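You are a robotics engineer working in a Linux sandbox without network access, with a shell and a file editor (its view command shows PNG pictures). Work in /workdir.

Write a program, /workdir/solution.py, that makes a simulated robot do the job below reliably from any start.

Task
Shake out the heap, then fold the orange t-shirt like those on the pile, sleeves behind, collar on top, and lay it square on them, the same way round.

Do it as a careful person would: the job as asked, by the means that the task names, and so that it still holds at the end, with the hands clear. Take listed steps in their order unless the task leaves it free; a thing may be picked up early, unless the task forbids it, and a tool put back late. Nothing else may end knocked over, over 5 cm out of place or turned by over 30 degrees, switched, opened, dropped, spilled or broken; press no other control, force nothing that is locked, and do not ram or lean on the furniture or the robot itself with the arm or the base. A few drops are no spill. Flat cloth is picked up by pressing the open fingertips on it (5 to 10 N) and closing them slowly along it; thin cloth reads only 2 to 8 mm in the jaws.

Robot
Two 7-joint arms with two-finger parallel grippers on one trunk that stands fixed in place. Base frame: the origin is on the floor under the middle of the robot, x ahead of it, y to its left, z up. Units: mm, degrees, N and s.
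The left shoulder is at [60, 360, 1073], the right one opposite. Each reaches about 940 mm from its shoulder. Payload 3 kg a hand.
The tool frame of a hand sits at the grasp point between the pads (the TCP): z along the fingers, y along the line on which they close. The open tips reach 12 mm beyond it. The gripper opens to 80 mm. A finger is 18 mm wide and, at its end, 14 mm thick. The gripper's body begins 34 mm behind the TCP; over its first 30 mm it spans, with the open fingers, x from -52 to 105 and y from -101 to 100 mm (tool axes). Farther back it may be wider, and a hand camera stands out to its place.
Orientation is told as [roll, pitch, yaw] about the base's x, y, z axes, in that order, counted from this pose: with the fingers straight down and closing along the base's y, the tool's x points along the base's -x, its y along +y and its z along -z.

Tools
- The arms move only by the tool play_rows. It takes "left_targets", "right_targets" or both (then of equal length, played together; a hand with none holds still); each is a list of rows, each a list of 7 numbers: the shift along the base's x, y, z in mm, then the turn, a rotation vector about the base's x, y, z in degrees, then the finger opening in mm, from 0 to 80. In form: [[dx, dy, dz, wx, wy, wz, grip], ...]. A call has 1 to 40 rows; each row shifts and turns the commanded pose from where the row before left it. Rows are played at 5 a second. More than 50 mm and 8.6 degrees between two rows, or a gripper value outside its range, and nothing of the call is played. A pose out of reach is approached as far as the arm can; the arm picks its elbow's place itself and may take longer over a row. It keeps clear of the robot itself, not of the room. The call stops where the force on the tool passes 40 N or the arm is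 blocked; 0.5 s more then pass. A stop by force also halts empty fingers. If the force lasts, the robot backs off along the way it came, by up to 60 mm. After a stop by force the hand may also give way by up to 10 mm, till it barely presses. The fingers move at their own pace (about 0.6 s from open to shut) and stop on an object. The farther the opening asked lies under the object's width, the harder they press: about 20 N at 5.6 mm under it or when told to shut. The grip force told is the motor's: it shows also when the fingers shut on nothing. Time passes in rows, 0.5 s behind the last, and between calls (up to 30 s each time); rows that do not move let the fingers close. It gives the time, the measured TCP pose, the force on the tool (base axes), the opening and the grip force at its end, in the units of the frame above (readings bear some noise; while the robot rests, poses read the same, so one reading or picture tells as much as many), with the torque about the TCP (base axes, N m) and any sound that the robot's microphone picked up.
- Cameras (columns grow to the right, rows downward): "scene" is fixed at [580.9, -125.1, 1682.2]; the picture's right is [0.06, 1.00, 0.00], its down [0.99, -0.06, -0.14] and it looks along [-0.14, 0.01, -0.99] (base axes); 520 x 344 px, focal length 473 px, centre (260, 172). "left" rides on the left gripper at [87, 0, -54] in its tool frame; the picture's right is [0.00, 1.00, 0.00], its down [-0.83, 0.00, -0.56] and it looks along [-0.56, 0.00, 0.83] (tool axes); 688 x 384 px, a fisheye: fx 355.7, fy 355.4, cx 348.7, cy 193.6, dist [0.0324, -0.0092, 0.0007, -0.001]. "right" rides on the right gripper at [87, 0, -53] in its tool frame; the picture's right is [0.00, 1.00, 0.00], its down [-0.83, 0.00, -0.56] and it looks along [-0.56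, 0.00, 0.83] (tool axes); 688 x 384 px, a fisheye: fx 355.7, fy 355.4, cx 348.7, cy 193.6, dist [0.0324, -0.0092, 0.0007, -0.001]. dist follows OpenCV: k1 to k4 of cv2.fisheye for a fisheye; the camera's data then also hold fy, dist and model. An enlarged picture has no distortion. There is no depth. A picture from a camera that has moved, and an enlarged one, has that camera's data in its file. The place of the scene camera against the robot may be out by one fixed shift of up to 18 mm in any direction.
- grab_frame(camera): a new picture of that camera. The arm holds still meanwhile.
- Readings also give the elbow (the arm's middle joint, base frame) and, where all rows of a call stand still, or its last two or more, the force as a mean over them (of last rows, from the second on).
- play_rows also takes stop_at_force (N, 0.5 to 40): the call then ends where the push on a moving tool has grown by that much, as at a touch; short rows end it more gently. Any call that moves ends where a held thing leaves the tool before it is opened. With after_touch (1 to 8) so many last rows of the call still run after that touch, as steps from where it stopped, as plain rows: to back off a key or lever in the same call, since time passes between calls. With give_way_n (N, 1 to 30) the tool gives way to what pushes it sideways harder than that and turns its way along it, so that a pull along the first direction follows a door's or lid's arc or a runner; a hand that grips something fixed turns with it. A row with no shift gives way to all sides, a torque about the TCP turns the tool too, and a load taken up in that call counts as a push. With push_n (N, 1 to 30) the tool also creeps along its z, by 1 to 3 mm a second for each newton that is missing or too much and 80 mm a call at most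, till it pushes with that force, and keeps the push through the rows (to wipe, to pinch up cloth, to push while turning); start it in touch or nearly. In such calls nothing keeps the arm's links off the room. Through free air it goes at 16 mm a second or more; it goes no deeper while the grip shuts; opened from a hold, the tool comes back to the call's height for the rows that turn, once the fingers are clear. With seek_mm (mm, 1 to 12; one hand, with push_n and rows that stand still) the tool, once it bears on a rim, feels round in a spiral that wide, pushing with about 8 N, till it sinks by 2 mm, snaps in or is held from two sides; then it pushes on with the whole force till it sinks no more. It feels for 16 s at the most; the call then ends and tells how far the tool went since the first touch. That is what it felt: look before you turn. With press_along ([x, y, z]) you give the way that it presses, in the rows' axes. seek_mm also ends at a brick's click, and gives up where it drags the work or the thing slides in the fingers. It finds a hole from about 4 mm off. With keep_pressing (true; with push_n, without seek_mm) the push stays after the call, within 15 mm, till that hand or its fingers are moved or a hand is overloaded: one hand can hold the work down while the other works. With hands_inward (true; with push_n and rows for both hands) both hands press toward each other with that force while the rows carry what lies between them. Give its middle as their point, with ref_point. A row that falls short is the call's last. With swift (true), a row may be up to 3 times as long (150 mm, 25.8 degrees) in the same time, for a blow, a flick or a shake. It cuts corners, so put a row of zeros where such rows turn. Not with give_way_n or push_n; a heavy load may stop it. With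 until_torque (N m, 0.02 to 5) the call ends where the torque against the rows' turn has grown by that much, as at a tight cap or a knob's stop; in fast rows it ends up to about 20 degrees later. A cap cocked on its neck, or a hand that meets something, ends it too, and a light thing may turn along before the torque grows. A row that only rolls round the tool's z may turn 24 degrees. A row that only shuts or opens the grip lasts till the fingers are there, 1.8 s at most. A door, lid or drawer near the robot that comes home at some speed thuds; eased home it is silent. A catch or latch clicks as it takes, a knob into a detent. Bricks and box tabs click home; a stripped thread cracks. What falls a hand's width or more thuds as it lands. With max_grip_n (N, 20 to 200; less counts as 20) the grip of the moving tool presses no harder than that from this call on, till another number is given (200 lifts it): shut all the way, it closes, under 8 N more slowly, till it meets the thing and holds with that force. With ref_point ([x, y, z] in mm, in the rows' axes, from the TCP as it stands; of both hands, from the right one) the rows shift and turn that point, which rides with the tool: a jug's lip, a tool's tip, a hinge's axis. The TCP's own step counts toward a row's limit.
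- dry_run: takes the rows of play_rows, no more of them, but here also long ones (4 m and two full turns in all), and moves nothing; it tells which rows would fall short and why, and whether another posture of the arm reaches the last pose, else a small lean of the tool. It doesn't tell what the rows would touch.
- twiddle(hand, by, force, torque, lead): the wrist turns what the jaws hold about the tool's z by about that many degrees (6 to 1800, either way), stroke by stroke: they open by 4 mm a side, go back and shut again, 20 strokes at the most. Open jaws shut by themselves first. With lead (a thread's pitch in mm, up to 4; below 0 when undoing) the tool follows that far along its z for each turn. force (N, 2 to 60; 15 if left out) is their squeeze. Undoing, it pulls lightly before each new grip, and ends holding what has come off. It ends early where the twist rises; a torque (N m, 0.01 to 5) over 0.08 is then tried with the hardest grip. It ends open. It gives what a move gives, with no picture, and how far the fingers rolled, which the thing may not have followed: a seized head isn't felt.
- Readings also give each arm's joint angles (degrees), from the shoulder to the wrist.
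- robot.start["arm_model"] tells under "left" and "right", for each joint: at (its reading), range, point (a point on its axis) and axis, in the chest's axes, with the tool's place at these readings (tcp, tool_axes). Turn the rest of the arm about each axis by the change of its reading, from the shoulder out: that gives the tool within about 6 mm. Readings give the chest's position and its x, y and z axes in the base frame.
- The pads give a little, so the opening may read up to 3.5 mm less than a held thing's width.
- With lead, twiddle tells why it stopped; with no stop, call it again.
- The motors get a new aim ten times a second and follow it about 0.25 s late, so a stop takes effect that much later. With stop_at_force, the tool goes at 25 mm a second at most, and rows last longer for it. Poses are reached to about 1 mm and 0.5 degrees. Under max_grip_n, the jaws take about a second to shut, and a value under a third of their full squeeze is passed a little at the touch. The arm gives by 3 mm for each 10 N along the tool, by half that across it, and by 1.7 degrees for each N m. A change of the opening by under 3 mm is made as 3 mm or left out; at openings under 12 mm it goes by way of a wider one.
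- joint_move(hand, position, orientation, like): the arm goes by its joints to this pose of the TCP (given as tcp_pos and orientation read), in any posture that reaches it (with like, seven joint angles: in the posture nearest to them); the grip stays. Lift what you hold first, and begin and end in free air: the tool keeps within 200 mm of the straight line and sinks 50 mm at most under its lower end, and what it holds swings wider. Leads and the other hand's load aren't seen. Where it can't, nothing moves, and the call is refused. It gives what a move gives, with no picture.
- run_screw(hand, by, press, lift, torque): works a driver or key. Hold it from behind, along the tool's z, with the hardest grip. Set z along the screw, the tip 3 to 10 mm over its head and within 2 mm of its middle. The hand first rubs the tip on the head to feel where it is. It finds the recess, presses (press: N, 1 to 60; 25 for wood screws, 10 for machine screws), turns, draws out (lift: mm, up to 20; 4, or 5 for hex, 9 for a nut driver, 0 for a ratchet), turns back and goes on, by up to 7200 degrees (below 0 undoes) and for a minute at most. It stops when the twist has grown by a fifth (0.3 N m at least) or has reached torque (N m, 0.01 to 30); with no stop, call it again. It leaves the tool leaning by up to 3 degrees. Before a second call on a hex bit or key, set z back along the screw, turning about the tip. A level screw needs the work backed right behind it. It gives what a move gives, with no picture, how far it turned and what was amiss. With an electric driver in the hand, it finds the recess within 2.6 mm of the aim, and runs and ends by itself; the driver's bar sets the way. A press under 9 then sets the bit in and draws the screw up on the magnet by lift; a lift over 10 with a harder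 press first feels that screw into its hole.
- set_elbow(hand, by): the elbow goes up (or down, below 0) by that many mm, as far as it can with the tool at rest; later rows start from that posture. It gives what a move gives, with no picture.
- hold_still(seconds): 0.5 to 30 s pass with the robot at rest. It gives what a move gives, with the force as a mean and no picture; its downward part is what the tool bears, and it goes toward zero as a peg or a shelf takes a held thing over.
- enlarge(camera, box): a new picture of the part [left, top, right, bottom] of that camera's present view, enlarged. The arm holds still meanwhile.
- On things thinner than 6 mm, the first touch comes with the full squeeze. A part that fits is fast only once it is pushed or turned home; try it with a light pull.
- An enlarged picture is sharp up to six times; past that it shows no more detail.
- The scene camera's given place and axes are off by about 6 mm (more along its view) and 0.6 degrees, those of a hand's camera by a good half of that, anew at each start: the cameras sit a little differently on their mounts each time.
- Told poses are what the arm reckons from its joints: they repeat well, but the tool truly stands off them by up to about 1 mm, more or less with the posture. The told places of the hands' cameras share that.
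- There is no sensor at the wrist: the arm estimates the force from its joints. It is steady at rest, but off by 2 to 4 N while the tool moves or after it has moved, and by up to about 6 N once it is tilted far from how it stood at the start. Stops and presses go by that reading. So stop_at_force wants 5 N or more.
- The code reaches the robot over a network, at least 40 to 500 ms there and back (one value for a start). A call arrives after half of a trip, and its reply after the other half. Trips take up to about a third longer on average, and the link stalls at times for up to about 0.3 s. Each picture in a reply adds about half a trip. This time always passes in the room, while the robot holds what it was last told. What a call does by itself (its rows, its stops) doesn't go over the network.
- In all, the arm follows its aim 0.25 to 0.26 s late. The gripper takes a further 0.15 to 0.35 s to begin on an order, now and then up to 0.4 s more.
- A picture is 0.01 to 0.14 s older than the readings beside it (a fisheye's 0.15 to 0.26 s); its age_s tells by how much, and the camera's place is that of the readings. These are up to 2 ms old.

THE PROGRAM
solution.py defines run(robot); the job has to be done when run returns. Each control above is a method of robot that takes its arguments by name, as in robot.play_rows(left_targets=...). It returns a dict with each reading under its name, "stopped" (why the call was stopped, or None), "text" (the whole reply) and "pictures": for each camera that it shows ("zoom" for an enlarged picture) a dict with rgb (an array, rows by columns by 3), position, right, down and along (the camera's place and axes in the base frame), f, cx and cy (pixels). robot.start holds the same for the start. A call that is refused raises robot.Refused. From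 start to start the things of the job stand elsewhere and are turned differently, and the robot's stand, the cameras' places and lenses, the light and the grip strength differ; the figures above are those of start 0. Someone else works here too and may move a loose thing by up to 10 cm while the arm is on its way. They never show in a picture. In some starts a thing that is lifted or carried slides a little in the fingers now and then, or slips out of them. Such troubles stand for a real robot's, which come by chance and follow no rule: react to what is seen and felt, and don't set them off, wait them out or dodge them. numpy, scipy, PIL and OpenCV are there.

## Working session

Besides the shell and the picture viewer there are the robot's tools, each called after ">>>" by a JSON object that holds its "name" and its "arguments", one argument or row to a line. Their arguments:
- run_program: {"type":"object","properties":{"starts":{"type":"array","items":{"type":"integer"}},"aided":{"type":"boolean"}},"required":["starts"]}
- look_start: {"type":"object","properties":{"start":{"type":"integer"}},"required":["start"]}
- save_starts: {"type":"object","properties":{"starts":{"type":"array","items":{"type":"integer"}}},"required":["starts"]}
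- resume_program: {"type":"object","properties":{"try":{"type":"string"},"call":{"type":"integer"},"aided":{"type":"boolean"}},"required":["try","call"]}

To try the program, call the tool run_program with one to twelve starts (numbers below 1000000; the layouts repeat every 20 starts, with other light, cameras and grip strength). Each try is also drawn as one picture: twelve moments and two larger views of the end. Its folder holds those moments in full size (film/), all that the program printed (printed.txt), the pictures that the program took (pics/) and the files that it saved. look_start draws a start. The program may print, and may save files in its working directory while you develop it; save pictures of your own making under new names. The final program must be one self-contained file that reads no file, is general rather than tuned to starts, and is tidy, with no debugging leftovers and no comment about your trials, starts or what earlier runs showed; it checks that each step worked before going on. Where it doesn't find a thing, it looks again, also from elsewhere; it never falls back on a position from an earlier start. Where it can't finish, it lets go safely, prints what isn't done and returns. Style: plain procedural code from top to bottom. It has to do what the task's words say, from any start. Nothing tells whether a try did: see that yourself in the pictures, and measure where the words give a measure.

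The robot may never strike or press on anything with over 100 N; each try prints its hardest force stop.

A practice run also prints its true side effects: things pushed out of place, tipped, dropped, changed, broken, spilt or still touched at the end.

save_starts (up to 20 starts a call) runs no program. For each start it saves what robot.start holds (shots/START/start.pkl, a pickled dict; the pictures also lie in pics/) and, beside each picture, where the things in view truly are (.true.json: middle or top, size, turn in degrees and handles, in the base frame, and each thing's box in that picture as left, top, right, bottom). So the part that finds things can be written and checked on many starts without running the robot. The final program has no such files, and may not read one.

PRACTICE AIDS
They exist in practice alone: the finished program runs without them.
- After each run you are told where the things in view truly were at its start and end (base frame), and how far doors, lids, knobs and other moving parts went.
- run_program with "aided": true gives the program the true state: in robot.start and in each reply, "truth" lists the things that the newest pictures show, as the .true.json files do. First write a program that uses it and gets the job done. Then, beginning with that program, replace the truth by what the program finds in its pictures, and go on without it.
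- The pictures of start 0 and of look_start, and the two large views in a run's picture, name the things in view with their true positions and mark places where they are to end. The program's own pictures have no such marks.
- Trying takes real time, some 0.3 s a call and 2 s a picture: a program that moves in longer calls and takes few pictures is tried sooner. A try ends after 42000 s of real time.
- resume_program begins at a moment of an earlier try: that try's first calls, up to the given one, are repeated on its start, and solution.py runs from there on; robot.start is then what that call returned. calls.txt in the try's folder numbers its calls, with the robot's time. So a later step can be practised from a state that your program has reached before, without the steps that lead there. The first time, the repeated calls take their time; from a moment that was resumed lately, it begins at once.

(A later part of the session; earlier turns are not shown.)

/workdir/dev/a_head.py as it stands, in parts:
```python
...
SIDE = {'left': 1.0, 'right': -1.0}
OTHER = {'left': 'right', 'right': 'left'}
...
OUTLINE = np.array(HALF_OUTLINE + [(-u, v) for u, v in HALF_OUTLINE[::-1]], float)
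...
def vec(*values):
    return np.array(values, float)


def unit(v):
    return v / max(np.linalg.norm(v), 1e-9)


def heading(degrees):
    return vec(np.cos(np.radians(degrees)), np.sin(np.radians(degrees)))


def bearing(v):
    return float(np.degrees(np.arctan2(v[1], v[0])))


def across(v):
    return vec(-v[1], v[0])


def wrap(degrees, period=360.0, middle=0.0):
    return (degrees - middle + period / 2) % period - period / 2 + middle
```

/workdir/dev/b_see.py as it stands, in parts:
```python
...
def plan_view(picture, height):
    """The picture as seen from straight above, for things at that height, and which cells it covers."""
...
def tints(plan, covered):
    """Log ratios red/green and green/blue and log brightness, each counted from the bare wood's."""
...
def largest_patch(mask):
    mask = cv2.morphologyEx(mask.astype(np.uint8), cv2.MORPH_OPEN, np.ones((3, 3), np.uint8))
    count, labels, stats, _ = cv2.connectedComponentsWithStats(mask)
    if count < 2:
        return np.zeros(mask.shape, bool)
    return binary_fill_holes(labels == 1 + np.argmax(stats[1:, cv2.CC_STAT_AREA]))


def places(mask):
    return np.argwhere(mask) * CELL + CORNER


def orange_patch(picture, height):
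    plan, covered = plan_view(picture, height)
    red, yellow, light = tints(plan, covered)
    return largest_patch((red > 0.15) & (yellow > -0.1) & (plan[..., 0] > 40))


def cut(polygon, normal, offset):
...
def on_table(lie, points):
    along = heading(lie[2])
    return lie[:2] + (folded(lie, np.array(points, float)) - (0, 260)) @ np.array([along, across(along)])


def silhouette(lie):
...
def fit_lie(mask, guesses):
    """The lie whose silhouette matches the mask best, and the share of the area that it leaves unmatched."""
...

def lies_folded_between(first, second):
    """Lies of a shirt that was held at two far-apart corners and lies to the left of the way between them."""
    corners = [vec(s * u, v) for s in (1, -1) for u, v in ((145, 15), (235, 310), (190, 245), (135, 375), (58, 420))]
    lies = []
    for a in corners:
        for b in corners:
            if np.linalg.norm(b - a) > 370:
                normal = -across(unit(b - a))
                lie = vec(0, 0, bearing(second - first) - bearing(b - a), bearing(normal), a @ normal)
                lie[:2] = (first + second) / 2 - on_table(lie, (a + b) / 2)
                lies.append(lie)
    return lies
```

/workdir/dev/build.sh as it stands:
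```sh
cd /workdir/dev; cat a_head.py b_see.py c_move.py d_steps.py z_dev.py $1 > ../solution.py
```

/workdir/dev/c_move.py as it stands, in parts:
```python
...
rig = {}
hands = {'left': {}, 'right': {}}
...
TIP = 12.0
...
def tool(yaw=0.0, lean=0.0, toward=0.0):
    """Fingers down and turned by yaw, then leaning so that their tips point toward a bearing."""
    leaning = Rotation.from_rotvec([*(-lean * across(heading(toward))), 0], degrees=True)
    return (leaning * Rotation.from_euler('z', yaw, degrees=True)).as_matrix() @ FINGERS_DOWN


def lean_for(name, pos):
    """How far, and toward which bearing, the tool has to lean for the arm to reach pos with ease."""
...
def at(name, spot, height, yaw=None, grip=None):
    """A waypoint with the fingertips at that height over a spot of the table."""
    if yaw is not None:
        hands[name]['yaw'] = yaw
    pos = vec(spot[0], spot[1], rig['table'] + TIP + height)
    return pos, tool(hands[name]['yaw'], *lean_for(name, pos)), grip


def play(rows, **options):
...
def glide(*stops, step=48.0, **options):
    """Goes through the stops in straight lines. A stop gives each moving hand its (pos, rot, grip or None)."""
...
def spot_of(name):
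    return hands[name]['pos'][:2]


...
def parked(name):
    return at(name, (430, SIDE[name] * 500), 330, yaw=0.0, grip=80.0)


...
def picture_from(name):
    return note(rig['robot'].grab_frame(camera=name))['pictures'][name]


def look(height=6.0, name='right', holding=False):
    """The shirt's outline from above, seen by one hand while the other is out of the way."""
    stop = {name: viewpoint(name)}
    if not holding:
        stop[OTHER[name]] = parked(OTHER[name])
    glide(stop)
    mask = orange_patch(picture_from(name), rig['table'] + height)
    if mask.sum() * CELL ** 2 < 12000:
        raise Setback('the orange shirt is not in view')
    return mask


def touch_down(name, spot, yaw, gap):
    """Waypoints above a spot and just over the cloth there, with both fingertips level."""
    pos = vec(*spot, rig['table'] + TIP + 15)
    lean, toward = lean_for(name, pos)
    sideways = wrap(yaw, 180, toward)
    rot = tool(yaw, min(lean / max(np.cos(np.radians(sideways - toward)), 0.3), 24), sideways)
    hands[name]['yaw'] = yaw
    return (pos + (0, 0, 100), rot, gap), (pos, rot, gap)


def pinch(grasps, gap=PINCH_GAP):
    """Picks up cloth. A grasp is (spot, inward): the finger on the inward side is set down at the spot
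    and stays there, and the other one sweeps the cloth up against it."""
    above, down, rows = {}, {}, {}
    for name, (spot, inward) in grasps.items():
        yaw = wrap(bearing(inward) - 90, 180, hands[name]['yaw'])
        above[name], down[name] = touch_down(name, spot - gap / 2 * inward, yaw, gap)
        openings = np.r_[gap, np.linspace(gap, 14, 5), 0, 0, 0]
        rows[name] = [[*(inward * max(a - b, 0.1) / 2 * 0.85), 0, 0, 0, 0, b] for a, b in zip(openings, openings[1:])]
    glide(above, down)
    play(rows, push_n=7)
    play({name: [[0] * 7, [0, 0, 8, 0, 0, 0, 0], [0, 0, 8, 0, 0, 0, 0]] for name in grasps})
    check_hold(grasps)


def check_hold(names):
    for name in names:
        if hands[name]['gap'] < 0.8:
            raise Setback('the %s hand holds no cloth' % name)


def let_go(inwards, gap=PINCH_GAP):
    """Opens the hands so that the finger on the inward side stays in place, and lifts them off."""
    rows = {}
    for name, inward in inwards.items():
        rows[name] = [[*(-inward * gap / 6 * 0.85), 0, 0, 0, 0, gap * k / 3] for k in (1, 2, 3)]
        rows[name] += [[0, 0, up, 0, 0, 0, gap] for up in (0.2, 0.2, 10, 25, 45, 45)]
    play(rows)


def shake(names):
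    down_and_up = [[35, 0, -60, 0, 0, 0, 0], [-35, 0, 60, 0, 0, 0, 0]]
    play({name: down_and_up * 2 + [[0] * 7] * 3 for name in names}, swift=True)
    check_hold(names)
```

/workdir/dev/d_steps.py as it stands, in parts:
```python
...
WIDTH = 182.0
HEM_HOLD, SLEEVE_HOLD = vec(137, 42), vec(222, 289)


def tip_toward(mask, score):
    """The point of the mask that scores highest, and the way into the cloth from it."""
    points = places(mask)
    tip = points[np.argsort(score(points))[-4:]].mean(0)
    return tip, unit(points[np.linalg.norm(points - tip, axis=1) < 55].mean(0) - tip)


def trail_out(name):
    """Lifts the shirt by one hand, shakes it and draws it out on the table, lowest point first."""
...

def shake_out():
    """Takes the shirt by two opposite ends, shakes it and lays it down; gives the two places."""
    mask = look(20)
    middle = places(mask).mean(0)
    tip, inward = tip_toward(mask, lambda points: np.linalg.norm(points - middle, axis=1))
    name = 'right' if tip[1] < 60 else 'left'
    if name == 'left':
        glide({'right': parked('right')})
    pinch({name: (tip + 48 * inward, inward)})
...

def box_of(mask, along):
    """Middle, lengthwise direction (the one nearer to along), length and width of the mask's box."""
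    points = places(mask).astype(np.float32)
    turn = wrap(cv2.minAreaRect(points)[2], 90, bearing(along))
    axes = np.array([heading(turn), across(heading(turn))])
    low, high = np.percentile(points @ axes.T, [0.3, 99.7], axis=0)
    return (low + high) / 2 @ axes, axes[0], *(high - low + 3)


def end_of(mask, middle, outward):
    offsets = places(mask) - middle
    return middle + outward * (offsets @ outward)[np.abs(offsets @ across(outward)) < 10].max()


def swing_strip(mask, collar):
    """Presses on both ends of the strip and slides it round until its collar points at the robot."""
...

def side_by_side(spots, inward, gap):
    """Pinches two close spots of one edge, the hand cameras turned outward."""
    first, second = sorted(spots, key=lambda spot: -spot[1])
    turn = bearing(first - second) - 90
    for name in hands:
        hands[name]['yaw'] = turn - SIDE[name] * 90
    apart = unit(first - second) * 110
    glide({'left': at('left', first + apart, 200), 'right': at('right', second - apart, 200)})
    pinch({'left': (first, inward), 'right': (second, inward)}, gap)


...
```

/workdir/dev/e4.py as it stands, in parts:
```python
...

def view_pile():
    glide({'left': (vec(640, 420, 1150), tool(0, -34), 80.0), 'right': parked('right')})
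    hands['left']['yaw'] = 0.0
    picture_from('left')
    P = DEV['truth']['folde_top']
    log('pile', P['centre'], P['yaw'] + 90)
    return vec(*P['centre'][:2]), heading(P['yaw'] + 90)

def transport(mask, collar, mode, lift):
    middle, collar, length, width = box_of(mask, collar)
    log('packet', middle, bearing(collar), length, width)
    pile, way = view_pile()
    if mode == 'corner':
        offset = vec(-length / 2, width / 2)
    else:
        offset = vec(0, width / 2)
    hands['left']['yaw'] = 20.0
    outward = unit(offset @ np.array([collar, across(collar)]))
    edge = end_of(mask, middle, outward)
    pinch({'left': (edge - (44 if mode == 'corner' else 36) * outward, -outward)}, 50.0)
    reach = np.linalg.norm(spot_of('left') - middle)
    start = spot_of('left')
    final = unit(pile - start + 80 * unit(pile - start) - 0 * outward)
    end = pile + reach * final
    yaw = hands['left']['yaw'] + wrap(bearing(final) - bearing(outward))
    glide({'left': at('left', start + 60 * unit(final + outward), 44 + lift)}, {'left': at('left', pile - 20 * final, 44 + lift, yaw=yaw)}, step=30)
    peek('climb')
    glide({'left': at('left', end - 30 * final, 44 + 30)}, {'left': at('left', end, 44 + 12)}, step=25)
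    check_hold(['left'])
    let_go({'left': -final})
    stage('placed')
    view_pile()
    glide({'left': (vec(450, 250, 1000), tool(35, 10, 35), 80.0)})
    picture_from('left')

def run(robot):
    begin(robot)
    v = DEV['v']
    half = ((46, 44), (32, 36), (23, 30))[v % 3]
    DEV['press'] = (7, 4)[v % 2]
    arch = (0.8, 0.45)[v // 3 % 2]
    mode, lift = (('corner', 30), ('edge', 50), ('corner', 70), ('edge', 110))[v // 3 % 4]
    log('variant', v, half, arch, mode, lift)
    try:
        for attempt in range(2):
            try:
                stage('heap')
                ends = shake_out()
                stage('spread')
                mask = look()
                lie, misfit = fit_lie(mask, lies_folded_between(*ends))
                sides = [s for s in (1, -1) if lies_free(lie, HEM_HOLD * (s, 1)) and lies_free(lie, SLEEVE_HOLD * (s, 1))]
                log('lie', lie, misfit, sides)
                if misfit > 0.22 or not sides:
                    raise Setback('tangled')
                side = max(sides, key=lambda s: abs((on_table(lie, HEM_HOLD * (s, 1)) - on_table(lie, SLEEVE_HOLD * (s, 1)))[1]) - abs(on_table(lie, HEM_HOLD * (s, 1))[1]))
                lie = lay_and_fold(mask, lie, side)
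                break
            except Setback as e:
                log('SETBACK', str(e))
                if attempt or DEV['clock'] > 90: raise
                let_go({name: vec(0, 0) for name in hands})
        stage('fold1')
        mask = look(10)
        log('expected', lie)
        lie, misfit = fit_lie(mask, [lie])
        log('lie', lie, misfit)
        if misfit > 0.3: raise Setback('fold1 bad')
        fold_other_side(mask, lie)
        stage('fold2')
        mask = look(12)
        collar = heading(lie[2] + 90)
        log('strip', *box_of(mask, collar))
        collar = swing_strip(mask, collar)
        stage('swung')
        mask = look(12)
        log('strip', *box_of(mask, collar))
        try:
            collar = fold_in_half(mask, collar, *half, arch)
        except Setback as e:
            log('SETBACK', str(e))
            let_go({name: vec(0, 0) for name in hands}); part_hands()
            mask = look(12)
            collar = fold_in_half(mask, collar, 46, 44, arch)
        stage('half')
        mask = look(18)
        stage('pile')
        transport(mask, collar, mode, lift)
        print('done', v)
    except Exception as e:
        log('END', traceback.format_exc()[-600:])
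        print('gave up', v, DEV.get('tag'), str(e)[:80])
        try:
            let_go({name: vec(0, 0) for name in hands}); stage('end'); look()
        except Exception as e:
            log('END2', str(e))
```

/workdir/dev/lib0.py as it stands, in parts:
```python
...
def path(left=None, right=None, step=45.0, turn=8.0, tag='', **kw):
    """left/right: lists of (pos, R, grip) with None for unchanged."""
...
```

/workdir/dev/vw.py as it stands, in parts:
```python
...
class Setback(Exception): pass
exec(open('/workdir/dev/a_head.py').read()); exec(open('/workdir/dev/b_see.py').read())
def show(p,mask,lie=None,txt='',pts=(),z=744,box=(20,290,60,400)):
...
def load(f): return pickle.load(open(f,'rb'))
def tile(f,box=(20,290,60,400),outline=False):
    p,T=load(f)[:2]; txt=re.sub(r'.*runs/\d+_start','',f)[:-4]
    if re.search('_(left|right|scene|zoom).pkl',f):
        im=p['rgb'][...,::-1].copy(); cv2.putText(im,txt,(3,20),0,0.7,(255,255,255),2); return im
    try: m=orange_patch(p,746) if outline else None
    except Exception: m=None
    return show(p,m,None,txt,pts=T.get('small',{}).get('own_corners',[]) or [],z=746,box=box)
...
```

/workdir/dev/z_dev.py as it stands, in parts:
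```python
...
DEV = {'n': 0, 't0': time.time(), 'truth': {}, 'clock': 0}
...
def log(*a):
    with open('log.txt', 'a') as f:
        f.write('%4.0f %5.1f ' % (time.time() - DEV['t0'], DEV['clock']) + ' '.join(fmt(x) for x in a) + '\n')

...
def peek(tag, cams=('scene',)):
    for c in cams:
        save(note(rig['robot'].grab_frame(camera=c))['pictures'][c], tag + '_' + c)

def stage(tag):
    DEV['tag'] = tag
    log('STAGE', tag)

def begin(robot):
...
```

```bash
cd /workdir/dev; mkdir -p old; cp b_see.py c_move.py d_steps.py z_dev.py old/; python3 - <<'E'
import re
s=open('b_see.py').read()
s=s[:s.index('def lies_folded_between')]
s=s.replace('''def orange_patch(picture, height):
    plan, covered = plan_view(picture, height)
    red, yellow, light = tints(plan, covered)
    return largest_patch((red > 0.15) & (yellow > -0.1) & (plan[..., 0] > 40))
''','''def orange_patch(picture, height):
    """The shirt's outline, and the cells that have the colours of its print."""
    plan, covered = plan_view(picture, height)
    red, yellow, light = tints(plan, covered)
    return largest_patch((red > 0.15) & (yellow > -0.1) & (plan[..., 0] > 40)), covered & (red < 0.08)
''')
s+='''def lies_around(mask):
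    """Lies, flat or folded once, that cover about as much as the mask and have the same middle."""
    middle = places(mask).mean(0)
    folds = [(0, 400)] + [(way, 230 * heading(way)[1] + out) for way in range(0, 360, 15) for out in (10, 45, 80, 120, 160)]
    lies = []
    for way, offset in folds:
        shape = silhouette(vec(670, 100, 0, way, offset)) > 0
        if abs(shape.sum() / mask.sum() - 1.04) < 0.12 or offset == 400:
            u, v = places(shape).mean(0) - (670, 100)
            lies += [vec(*(middle - u * heading(turn) - v * heading(turn + 90)), turn, way, offset) for turn in range(0, 360, 10)]
    return lies
'''
s=s.replace("[:6]:","[:8]:")
open('b_see.py','w').write(s)

s=open('c_move.py').read()
s=s.replace("mask = orange_patch(picture_from(name), rig['table'] + height)","mask = orange_patch(picture_from(name), rig['table'] + height)[0]")
a=s.index('def touch_down'); b=s.index('def check_hold')
s=s[:a]+'''def touch_down(name, spot, yaw, gap):
    """Waypoints above a spot and just over the cloth there, with both fingertips level."""
    pos = vec(*spot, rig['table'] + TIP + 15)
    lean, toward = lean_for(name, pos)
    sideways = wrap(yaw, 180, toward)
    rot = tool(yaw, min(lean / max(np.cos(np.radians(sideways - toward)), 0.3), 24), sideways)
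    hands[name]['yaw'] = yaw
    return (pos + (0, 0, 100), rot, gap), (pos, rot, gap)


STYLES = {'across': (22, 90, 44, 0, 22), 'wide': (18, 90, 64, 0, 18), 'diag': (24, 0, 40, 0, 44), 'tilt': (13, 0, 42, 8, 34),
          'retry': (32, 90, 56, 0, 32), 'edge': (26, 0, 44, 0, 48), 'edge_deep': (36, 0, 44, 0, 58), 'edge_thin': (18, 0, 44, 0, 40)}


def pinch_once(grasps, style):
    inset, turn, gap, tilt, depth = STYLES[style]
    above, down, rows = {}, {}, {}
    for name, (tip, inward) in grasps.items():
        yaw = wrap(bearing(inward) + turn - 90, 180, hands[name]['yaw'])
        above[name], down[name] = touch_down(name, tip + inset * inward, yaw, gap)
        hands[name].update(depth=depth, style=style, inward=bearing(inward) - yaw)
        if tilt:
            rot = Rotation.from_rotvec([*(-tilt * across(inward)), 0], degrees=True).as_matrix() @ down[name][1]
            above[name], down[name] = (above[name][0], rot, gap), (down[name][0], rot, gap)
            openings = np.r_[gap, np.linspace(gap, 12, 8), 0, 0, 0]
            rows[name] = [[*(inward * max(a - b, 0.1) / 2 * 0.85), 0, 0, 0, 0, b] for a, b in zip(openings, openings[1:])]
        else:
            rows[name] = [[0, 0, 0, 0, 0, 0, g] for g in np.r_[np.linspace(gap, 0, 6), 0, 0]]
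    glide(above, down)
    play(rows, push_n=7)
    play({name: [[0, 0, 8, 0, 0, 0, 0], [0, 0, 10, 0, 0, 0, 0]] for name in grasps})
    log('PINCH', style, DEV['tag'], *[(name[0], hands[name]['gap']) for name in grasps])
    peek('pinch', list(grasps))


def pinch(grasps, style, fallback='retry'):
    """Picks up cloth. A grasp is (tip, inward): a point of the outline and the way into the cloth from it."""
    pinch_once(grasps, style)
    missed = {name: grasps[name] for name in grasps if hands[name]['gap'] < 0.8}
    if missed:
        pinch_once(missed, fallback)
    check_hold(grasps)


'''+s[b:]
a=s.index('def let_go'); b=s.index('def shake(')
s=s[:a]+'''def let_go(names, gap=50.0):
    """Opens the hands and lifts them off."""
    play({name: [[0, 0, up, 0, 0, 0, gap] for up in (0, 10, 25, 45, 45)] for name in names})


'''+s[b:]
open('c_move.py','w').write(s)

s=open('d_steps.py').read()
a=s.index('def shake_out'); b=s.index('def box_of')
s=s[:a]+'''def chord_swing():
    return wrap(90 - bearing(spot_of('left') - spot_of('right')))


def shake_out():
    """Takes the shirt by two opposite ends, shakes it and lays it down."""
    mask = look(20)
    middle = places(mask).mean(0)
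    tip, inward = tip_toward(mask, lambda points: np.linalg.norm(points - middle, axis=1))
    name = 'right' if tip[1] < 60 else 'left'
    if name == 'left':
        glide({'right': parked('right')})
    pinch({name: (tip, inward)}, DEV['rope'])
    for _ in range(4):
        trail_out(name)
        holder, name = name, OTHER[name]
        mask = look(8, name, holding=True)
        tip, inward = tip_toward(mask, lambda points: np.linalg.norm(points - spot_of(holder), axis=1))
        length = np.linalg.norm(tip - spot_of(holder))
        log('rope', length)
        if length > 445:
            break
        let_go([holder])
        glide({holder: parked(holder)})
        pinch({name: (tip, inward)}, DEV['rope'])
    else:
        raise Setback('the shirt does not hang out to its full length')
    pinch({name: (tip, inward)}, DEV['rope'])
    span = np.linalg.norm(spot_of('left') - spot_of('right')) + 10
    yaws = {name: hands[name]['yaw'] + chord_swing() for name in hands}

    def pair(x, height, slack=0.0):
        return {name: at(name, (x, -15 + SIDE[name] * (span - slack) / 2), height, yaw=yaws[name]) for name in hands}

    glide({name: at(name, spot_of(name), 150) for name in hands}, pair(700, 420))
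    shake(hands)
    glide(pair(850, 370), pair(850, 330), pair(480, 30), pair(450, 10, 8))
    check_hold(hands)
    let_go(hands)


# ---------------------------------------------------------------- folding

def lies_free(lie, point):
    """Whether no distant part of the shirt lies on or under this point of it."""
    normal = heading(lie[3])
    beyond = point @ normal - lie[4]
    twin = point - 2 * beyond * normal
    return abs(beyond) < 45 or cv2.pointPolygonTest(OUTLINE.astype(np.float32), tuple(map(float, twin)), True) < -15


def side_grasps(mask, lie, side):
    """Grasps for the hem's corner and the sleeve's tip on one side, set on the outline as it is seen."""
    grasps = []
    for corner, inner in ((HEM_CORNER, (120, 40)), (SLEEVE_TIP, (198, 302))):
        expected = on_table(lie, corner * (side, 1))
        outward = unit(expected - on_table(lie, vec(*inner) * (side, 1)))
        grasps.append(tip_toward(mask, lambda points: (points - expected) @ outward - 0.4 * np.linalg.norm(points - expected, axis=1), 40))
    sleeve_hand = 'left' if grasps[1][0][1] > grasps[0][0][1] else 'right'
    return {OTHER[sleeve_hand]: grasps[0], sleeve_hand: grasps[1]}, sleeve_hand


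def turn_over(ends, rest, arch=0.8, step=32.0):
    """Carries what the hands hold in an arch to the ends, where it comes to rest at that height."""
    starts = {name: spot_of(name) for name in ends}
    stops = []
    for share, rise in ((0.2, 0.5), (0.45, 1.0), (0.6, 1.0), (0.85, 0.5), (1.0, 0.0)):
        stops.append({name: at(name, starts[name] + share * (ends[name] - starts[name]),
                               rest + rise * arch * np.linalg.norm(ends[name] - starts[name]) / 2 * 0.9) for name in ends})
    glide(*stops, step=step)
    check_hold(ends)


def lay_and_fold(mask, lie, side):
    """Hangs the shirt from one side, lays it on its front and folds that side in. Gives the lie expected."""
    grasps, sleeve_hand = side_grasps(mask, lie, side)
    hem_hand, sense = OTHER[sleeve_hand], SIDE[sleeve_hand]
    for name in hands:
        hands[name]['yaw'] = -wrap(90 - bearing(grasps['left'][0] - grasps['right'][0])) / 2
    pinch(grasps, DEV['style'])
    holds = {hem_hand: HEM_CORNER + hands[hem_hand]['depth'] * heading(135), sleeve_hand: SLEEVE_TIP + hands[sleeve_hand]['depth'] * heading(192)}
    chord = holds[sleeve_hand] - holds[hem_hand]
    span, swing, tilt = np.linalg.norm(chord) + 6, chord_swing(), DEV['tilt']
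    log('span', np.linalg.norm(spot_of('left') - spot_of('right')), span, 'swing', swing)
    yaws = {name: hands[name]['yaw'] + swing for name in hands}
    middle = (spot_of('left') + spot_of('right')) / 2
    half = span / 2 * heading(90 - swing / 2)
    turned = np.degrees(np.arcsin(tilt / span) - np.arctan2(*chord))
    drop = (holds[sleeve_hand] - SLEEVE_TIP * (-1, 1)) @ heading(turned)

    def pair(x, height, way):
        """The sleeve's hand at x and height; the hem's hand is lower, or on the table behind it."""
        below = np.clip(height - 14, 0, tilt)
        y = -15 + sense * (np.sqrt(span ** 2 - tilt ** 2) / 2 - 50)
        return {sleeve_hand: at(sleeve_hand, (x, y), height, yaw=yaws[sleeve_hand]),
                hem_hand: at(hem_hand, (x - way * (tilt - below), y - sense * np.sqrt(span ** 2 - tilt ** 2)), height - below, yaw=yaws[hem_hand])}

    glide({name: at(name, middle + SIDE[name] * half, 260, yaw=yaws[name] - swing / 2) for name in hands}, pair(620, drop + 60, -1))
    shake(hands)
    peek('hang', ('left', 'right'))
    way = -1
    glide(pair(890, drop + 40, way), pair(890, drop + 8, way), pair(385 + tilt, tilt + 14, way), pair(380, 14, way))
    check_hold(hands)
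    if face_up(sense):
        way = 1
        glide(pair(620, 300, -1), pair(600, drop + 40, way), pair(410, drop + 40, way), pair(410, drop + 8, way), pair(410 + drop - 90, 110, way))
        peek('away')
    along = heading(sense * (90 - way * turned))
    inward = across(along) * sense * way
    origin = spot_of(sleeve_hand) + (holds[sleeve_hand][0] - (96 if way > 0 else 0)) * inward + (260 - holds[sleeve_hand][1]) * along
    ends = {name: origin + (holds[name][1] - 260) * along + (holds[name][0] - WIDTH - 4) * inward for name in hands}
    log('ends', ends['left'], ends['right'], 'origin', origin)
    if way > 0:
        glide({name: at(name, ends[name] - 0.9 * (holds[name][0] - WIDTH / 2) * inward, 0.85 * (holds[name][0] - WIDTH / 2)) for name in hands},
              {name: at(name, ends[name], 14) for name in hands}, step=32)
        check_hold(hands)
    else:
        turn_over(ends, 14)
    let_go(hands)
    turn = bearing(along) - 90
    return vec(*origin, turn, 180 if heading(turn) @ inward > 0 else 0, WIDTH / 2)


def fold_other_side(mask, lie):
    side = -np.sign(heading(lie[3])[0])
    normal = heading(lie[2] + lie[3])
    crease = on_table(lie, lie[4] * heading(lie[3]) + (0, 0)) @ normal - WIDTH
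    grasps, sleeve_hand = side_grasps(mask, lie, side)
    pinch(grasps, DEV['style'])
    ends = {}
    for name, (tip, inward) in grasps.items():
        held = tip + hands[name]['depth'] * inward
        ends[name] = held + (2 * (crease - held @ normal) - 6) * normal
    turn_over(ends, 18)
    let_go(hands)


'''+s[b:]
s=s.replace("HEM_HOLD, SLEEVE_HOLD = vec(137, 42), vec(222, 289)","HEM_CORNER, SLEEVE_TIP = vec(160, 0), vec(253, 314)")
s=s.replace("def tip_toward(mask, score):","def tip_toward(mask, score, radius=50):").replace("axis=1) < 55]","axis=1) < radius]")
a=s.index('def side_by_side')
s=s[:a]+'''def side_by_side(spots, inward, style):
    """Pinches two close spots of one edge, the hand cameras turned outward."""
    first, second = sorted(spots, key=lambda spot: -spot[1])
    turn = bearing(first - second) - 90
    for name in hands:
        hands[name]['yaw'] = turn - SIDE[name] * 90
    apart = unit(first - second) * 110
    glide({'left': at('left', first + apart, 200), 'right': at('right', second - apart, 200)})
    pinch({'left': (first, inward), 'right': (second, inward)}, style, 'edge_deep')


def part_hands():
    apart = unit(spot_of('left') - spot_of('right')) * 110
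    glide({name: at(name, spot_of(name) + SIDE[name] * apart, 220) for name in hands})


def fold_in_half(mask, collar, style, arch):
    middle, collar, length, width = box_of(mask, collar)
    spots = [end_of(mask, middle + s * 68 * across(collar), collar) for s in (1, -1)]
    side_by_side(spots, -collar, style)
    travel = 2 * (np.mean((np.array(spots) - middle) @ collar) - hands['left']['depth']) + 8 + 22
    turn_over({name: spot_of(name) - travel * collar for name in hands}, 22, arch)
    let_go(hands)
    part_hands()
    return -collar
'''
open('d_steps.py','w').write(s)

s=open('e4.py').read()
a=s.index('def view_pile'); b=s.index('def run(')
t=s[a:b].replace("pinch({'left': (edge - (44 if mode == 'corner' else 36) * outward, -outward)}, 50.0)","pinch({'left': (edge, -outward)}, 'across' if mode == 'corner' else 'edge')").replace("let_go({'left': -final})","let_go(['left'])")
open('e5.py','w').write('''
def face_up(sense):
    peek('laid')
    T = np.array(DEV['truth']['small']['own_corners'])
    hem = int(np.argmin(T[:2, 0]))
    up = (hem == 0) != (sense < 0)
    log('hem', hem, 'sense', sense, 'face up', up)
    return up

'''+t+'''def run(robot):
    begin(robot)
    v = DEV['v']
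    DEV['style'] = ('across', 'wide', 'diag', 'tilt')[v % 4]
    DEV['rope'] = ('across', 'wide', 'across', 'tilt')[v % 4]
    DEV['tilt'] = (85, 50, 20)[v % 3]
    half = ('edge', 'edge_thin')[v // 2 % 2]
    DEV['press'] = (7, 4)[v % 2]
    arch = (0.8, 0.45)[v // 3 % 2]
    mode, lift = (('corner', 30), ('edge', 50), ('corner', 70), ('edge', 110))[v // 3 % 4]
    log('variant', v, DEV['style'], DEV['tilt'], half, arch, mode, lift)
    try:
        stage('heap')
        fresh = True
        while True:
            if DEV['clock'] > 165: raise Setback('out of time')
            try:
                if fresh:
                    stage('heap')
                    shake_out()
                stage('spread')
                mask = look()
                lie, misfit = fit_lie(mask, lies_around(mask))
                sides = [s for s in (1, -1) if lies_free(lie, vec(145 * s, 15)) and lies_free(lie, vec(231 * s, 309))]
                log('lie', lie, misfit, sides)
                if misfit > 0.22 or not sides:
                    fresh = True
                    continue
                side = max(sides, key=lambda s: abs((on_table(lie, HEM_CORNER * (s, 1)) - on_table(lie, SLEEVE_TIP * (s, 1)))[1]) - abs(on_table(lie, HEM_CORNER * (s, 1))[1]))
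                stage('side')
                expected = lay_and_fold(mask, lie, side)
                stage('fold1')
                mask = look(10)
                lie, misfit = fit_lie(mask, [expected])
                log('expected', expected, 'lie', lie, misfit)
                if misfit < 0.2 and abs(lie[4] * 1.0 + 0 - 91) < 150 and abs(wrap(lie[3] - expected[3])) < 15:
                    break
                fresh = False
            except Setback as e:
                log('SETBACK', str(e))
                let_go(hands)
                fresh = DEV['tag'] == 'heap'
        stage('side2')
        fold_other_side(mask, lie)
        stage('fold2')
        mask = look(12)
        collar = heading(lie[2] + 90)
        log('strip', *box_of(mask, collar))
        collar = swing_strip(mask, collar)
        stage('swung')
        mask = look(12)
        log('strip', *box_of(mask, collar))
        collar = fold_in_half(mask, collar, half, arch)
        stage('half')
        mask = look(18)
        stage('pile')
        transport(mask, collar, mode, lift)
        print('done', v)
    except Exception as e:
        log('END', traceback.format_exc()[-600:])
        print('gave up', v, DEV.get('tag'), str(e)[:80])
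        try:
            let_go(hands); stage('end'); look()
        except Exception as e:
            log('END2', str(e))
''')
E
sed -i 's/orange_patch(p,746) if/orange_patch(p,746)[0] if/' vw.py
sh build.sh e5.py; cat > /tmp/a.py <<'E'
import sys,time; sys.path.insert(0,'/workdir/dev')
from vw import *
ims=[]
for f in sorted(glob.glob('/workdir/runs/009*/*spread.pkl')+glob.glob('/workdir/runs/009*/*fold1.pkl')):
    p,T=load(f); m=orange_patch(p,744)[0]; t0=time.time(); g=lies_around(m); lie,e=fit_lie(m,g)
    print(f[-22:],len(g),np.round(lie),round(e,3),round(time.time()-t0,1))
E
python3 /tmp/a.py
```

```text
_start10/04_spread.pkl 360 [ 442.  -67.  223.  316. -163.] 0.158 0.5
_start11/04_spread.pkl 1476 [ 549.   18.  310.  229. -103.] 0.073 0.8
_start11/08_spread.pkl 1764 [ 531.   15.  314.  226. -105.] 0.106 0.8
9_start4/05_spread.pkl 1656 [461. -20.  94.  89. 271.] 0.116 0.7
9_start5/04_spread.pkl 1764 [514. -61. 215. 328. -68.] 0.103 0.7
9_start6/04_spread.pkl 36 [449.   0. 268. -11. 429.] 0.774 0.3
9_start6/08_spread.pkl 36 [450. -34. 272.  23. 483.] 0.865 0.3
9_start8/04_spread.pkl 1440 [ 522.  -30.  229.  314. -121.] 0.078 0.7
9_start8/07_spread.pkl 1656 [ 514.  -46.  226.  312. -117.] 0.048 0.7
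09_start8/12_fold1.pkl 756 [664.  57. 229. 213. -90.] 0.241 0.6
```

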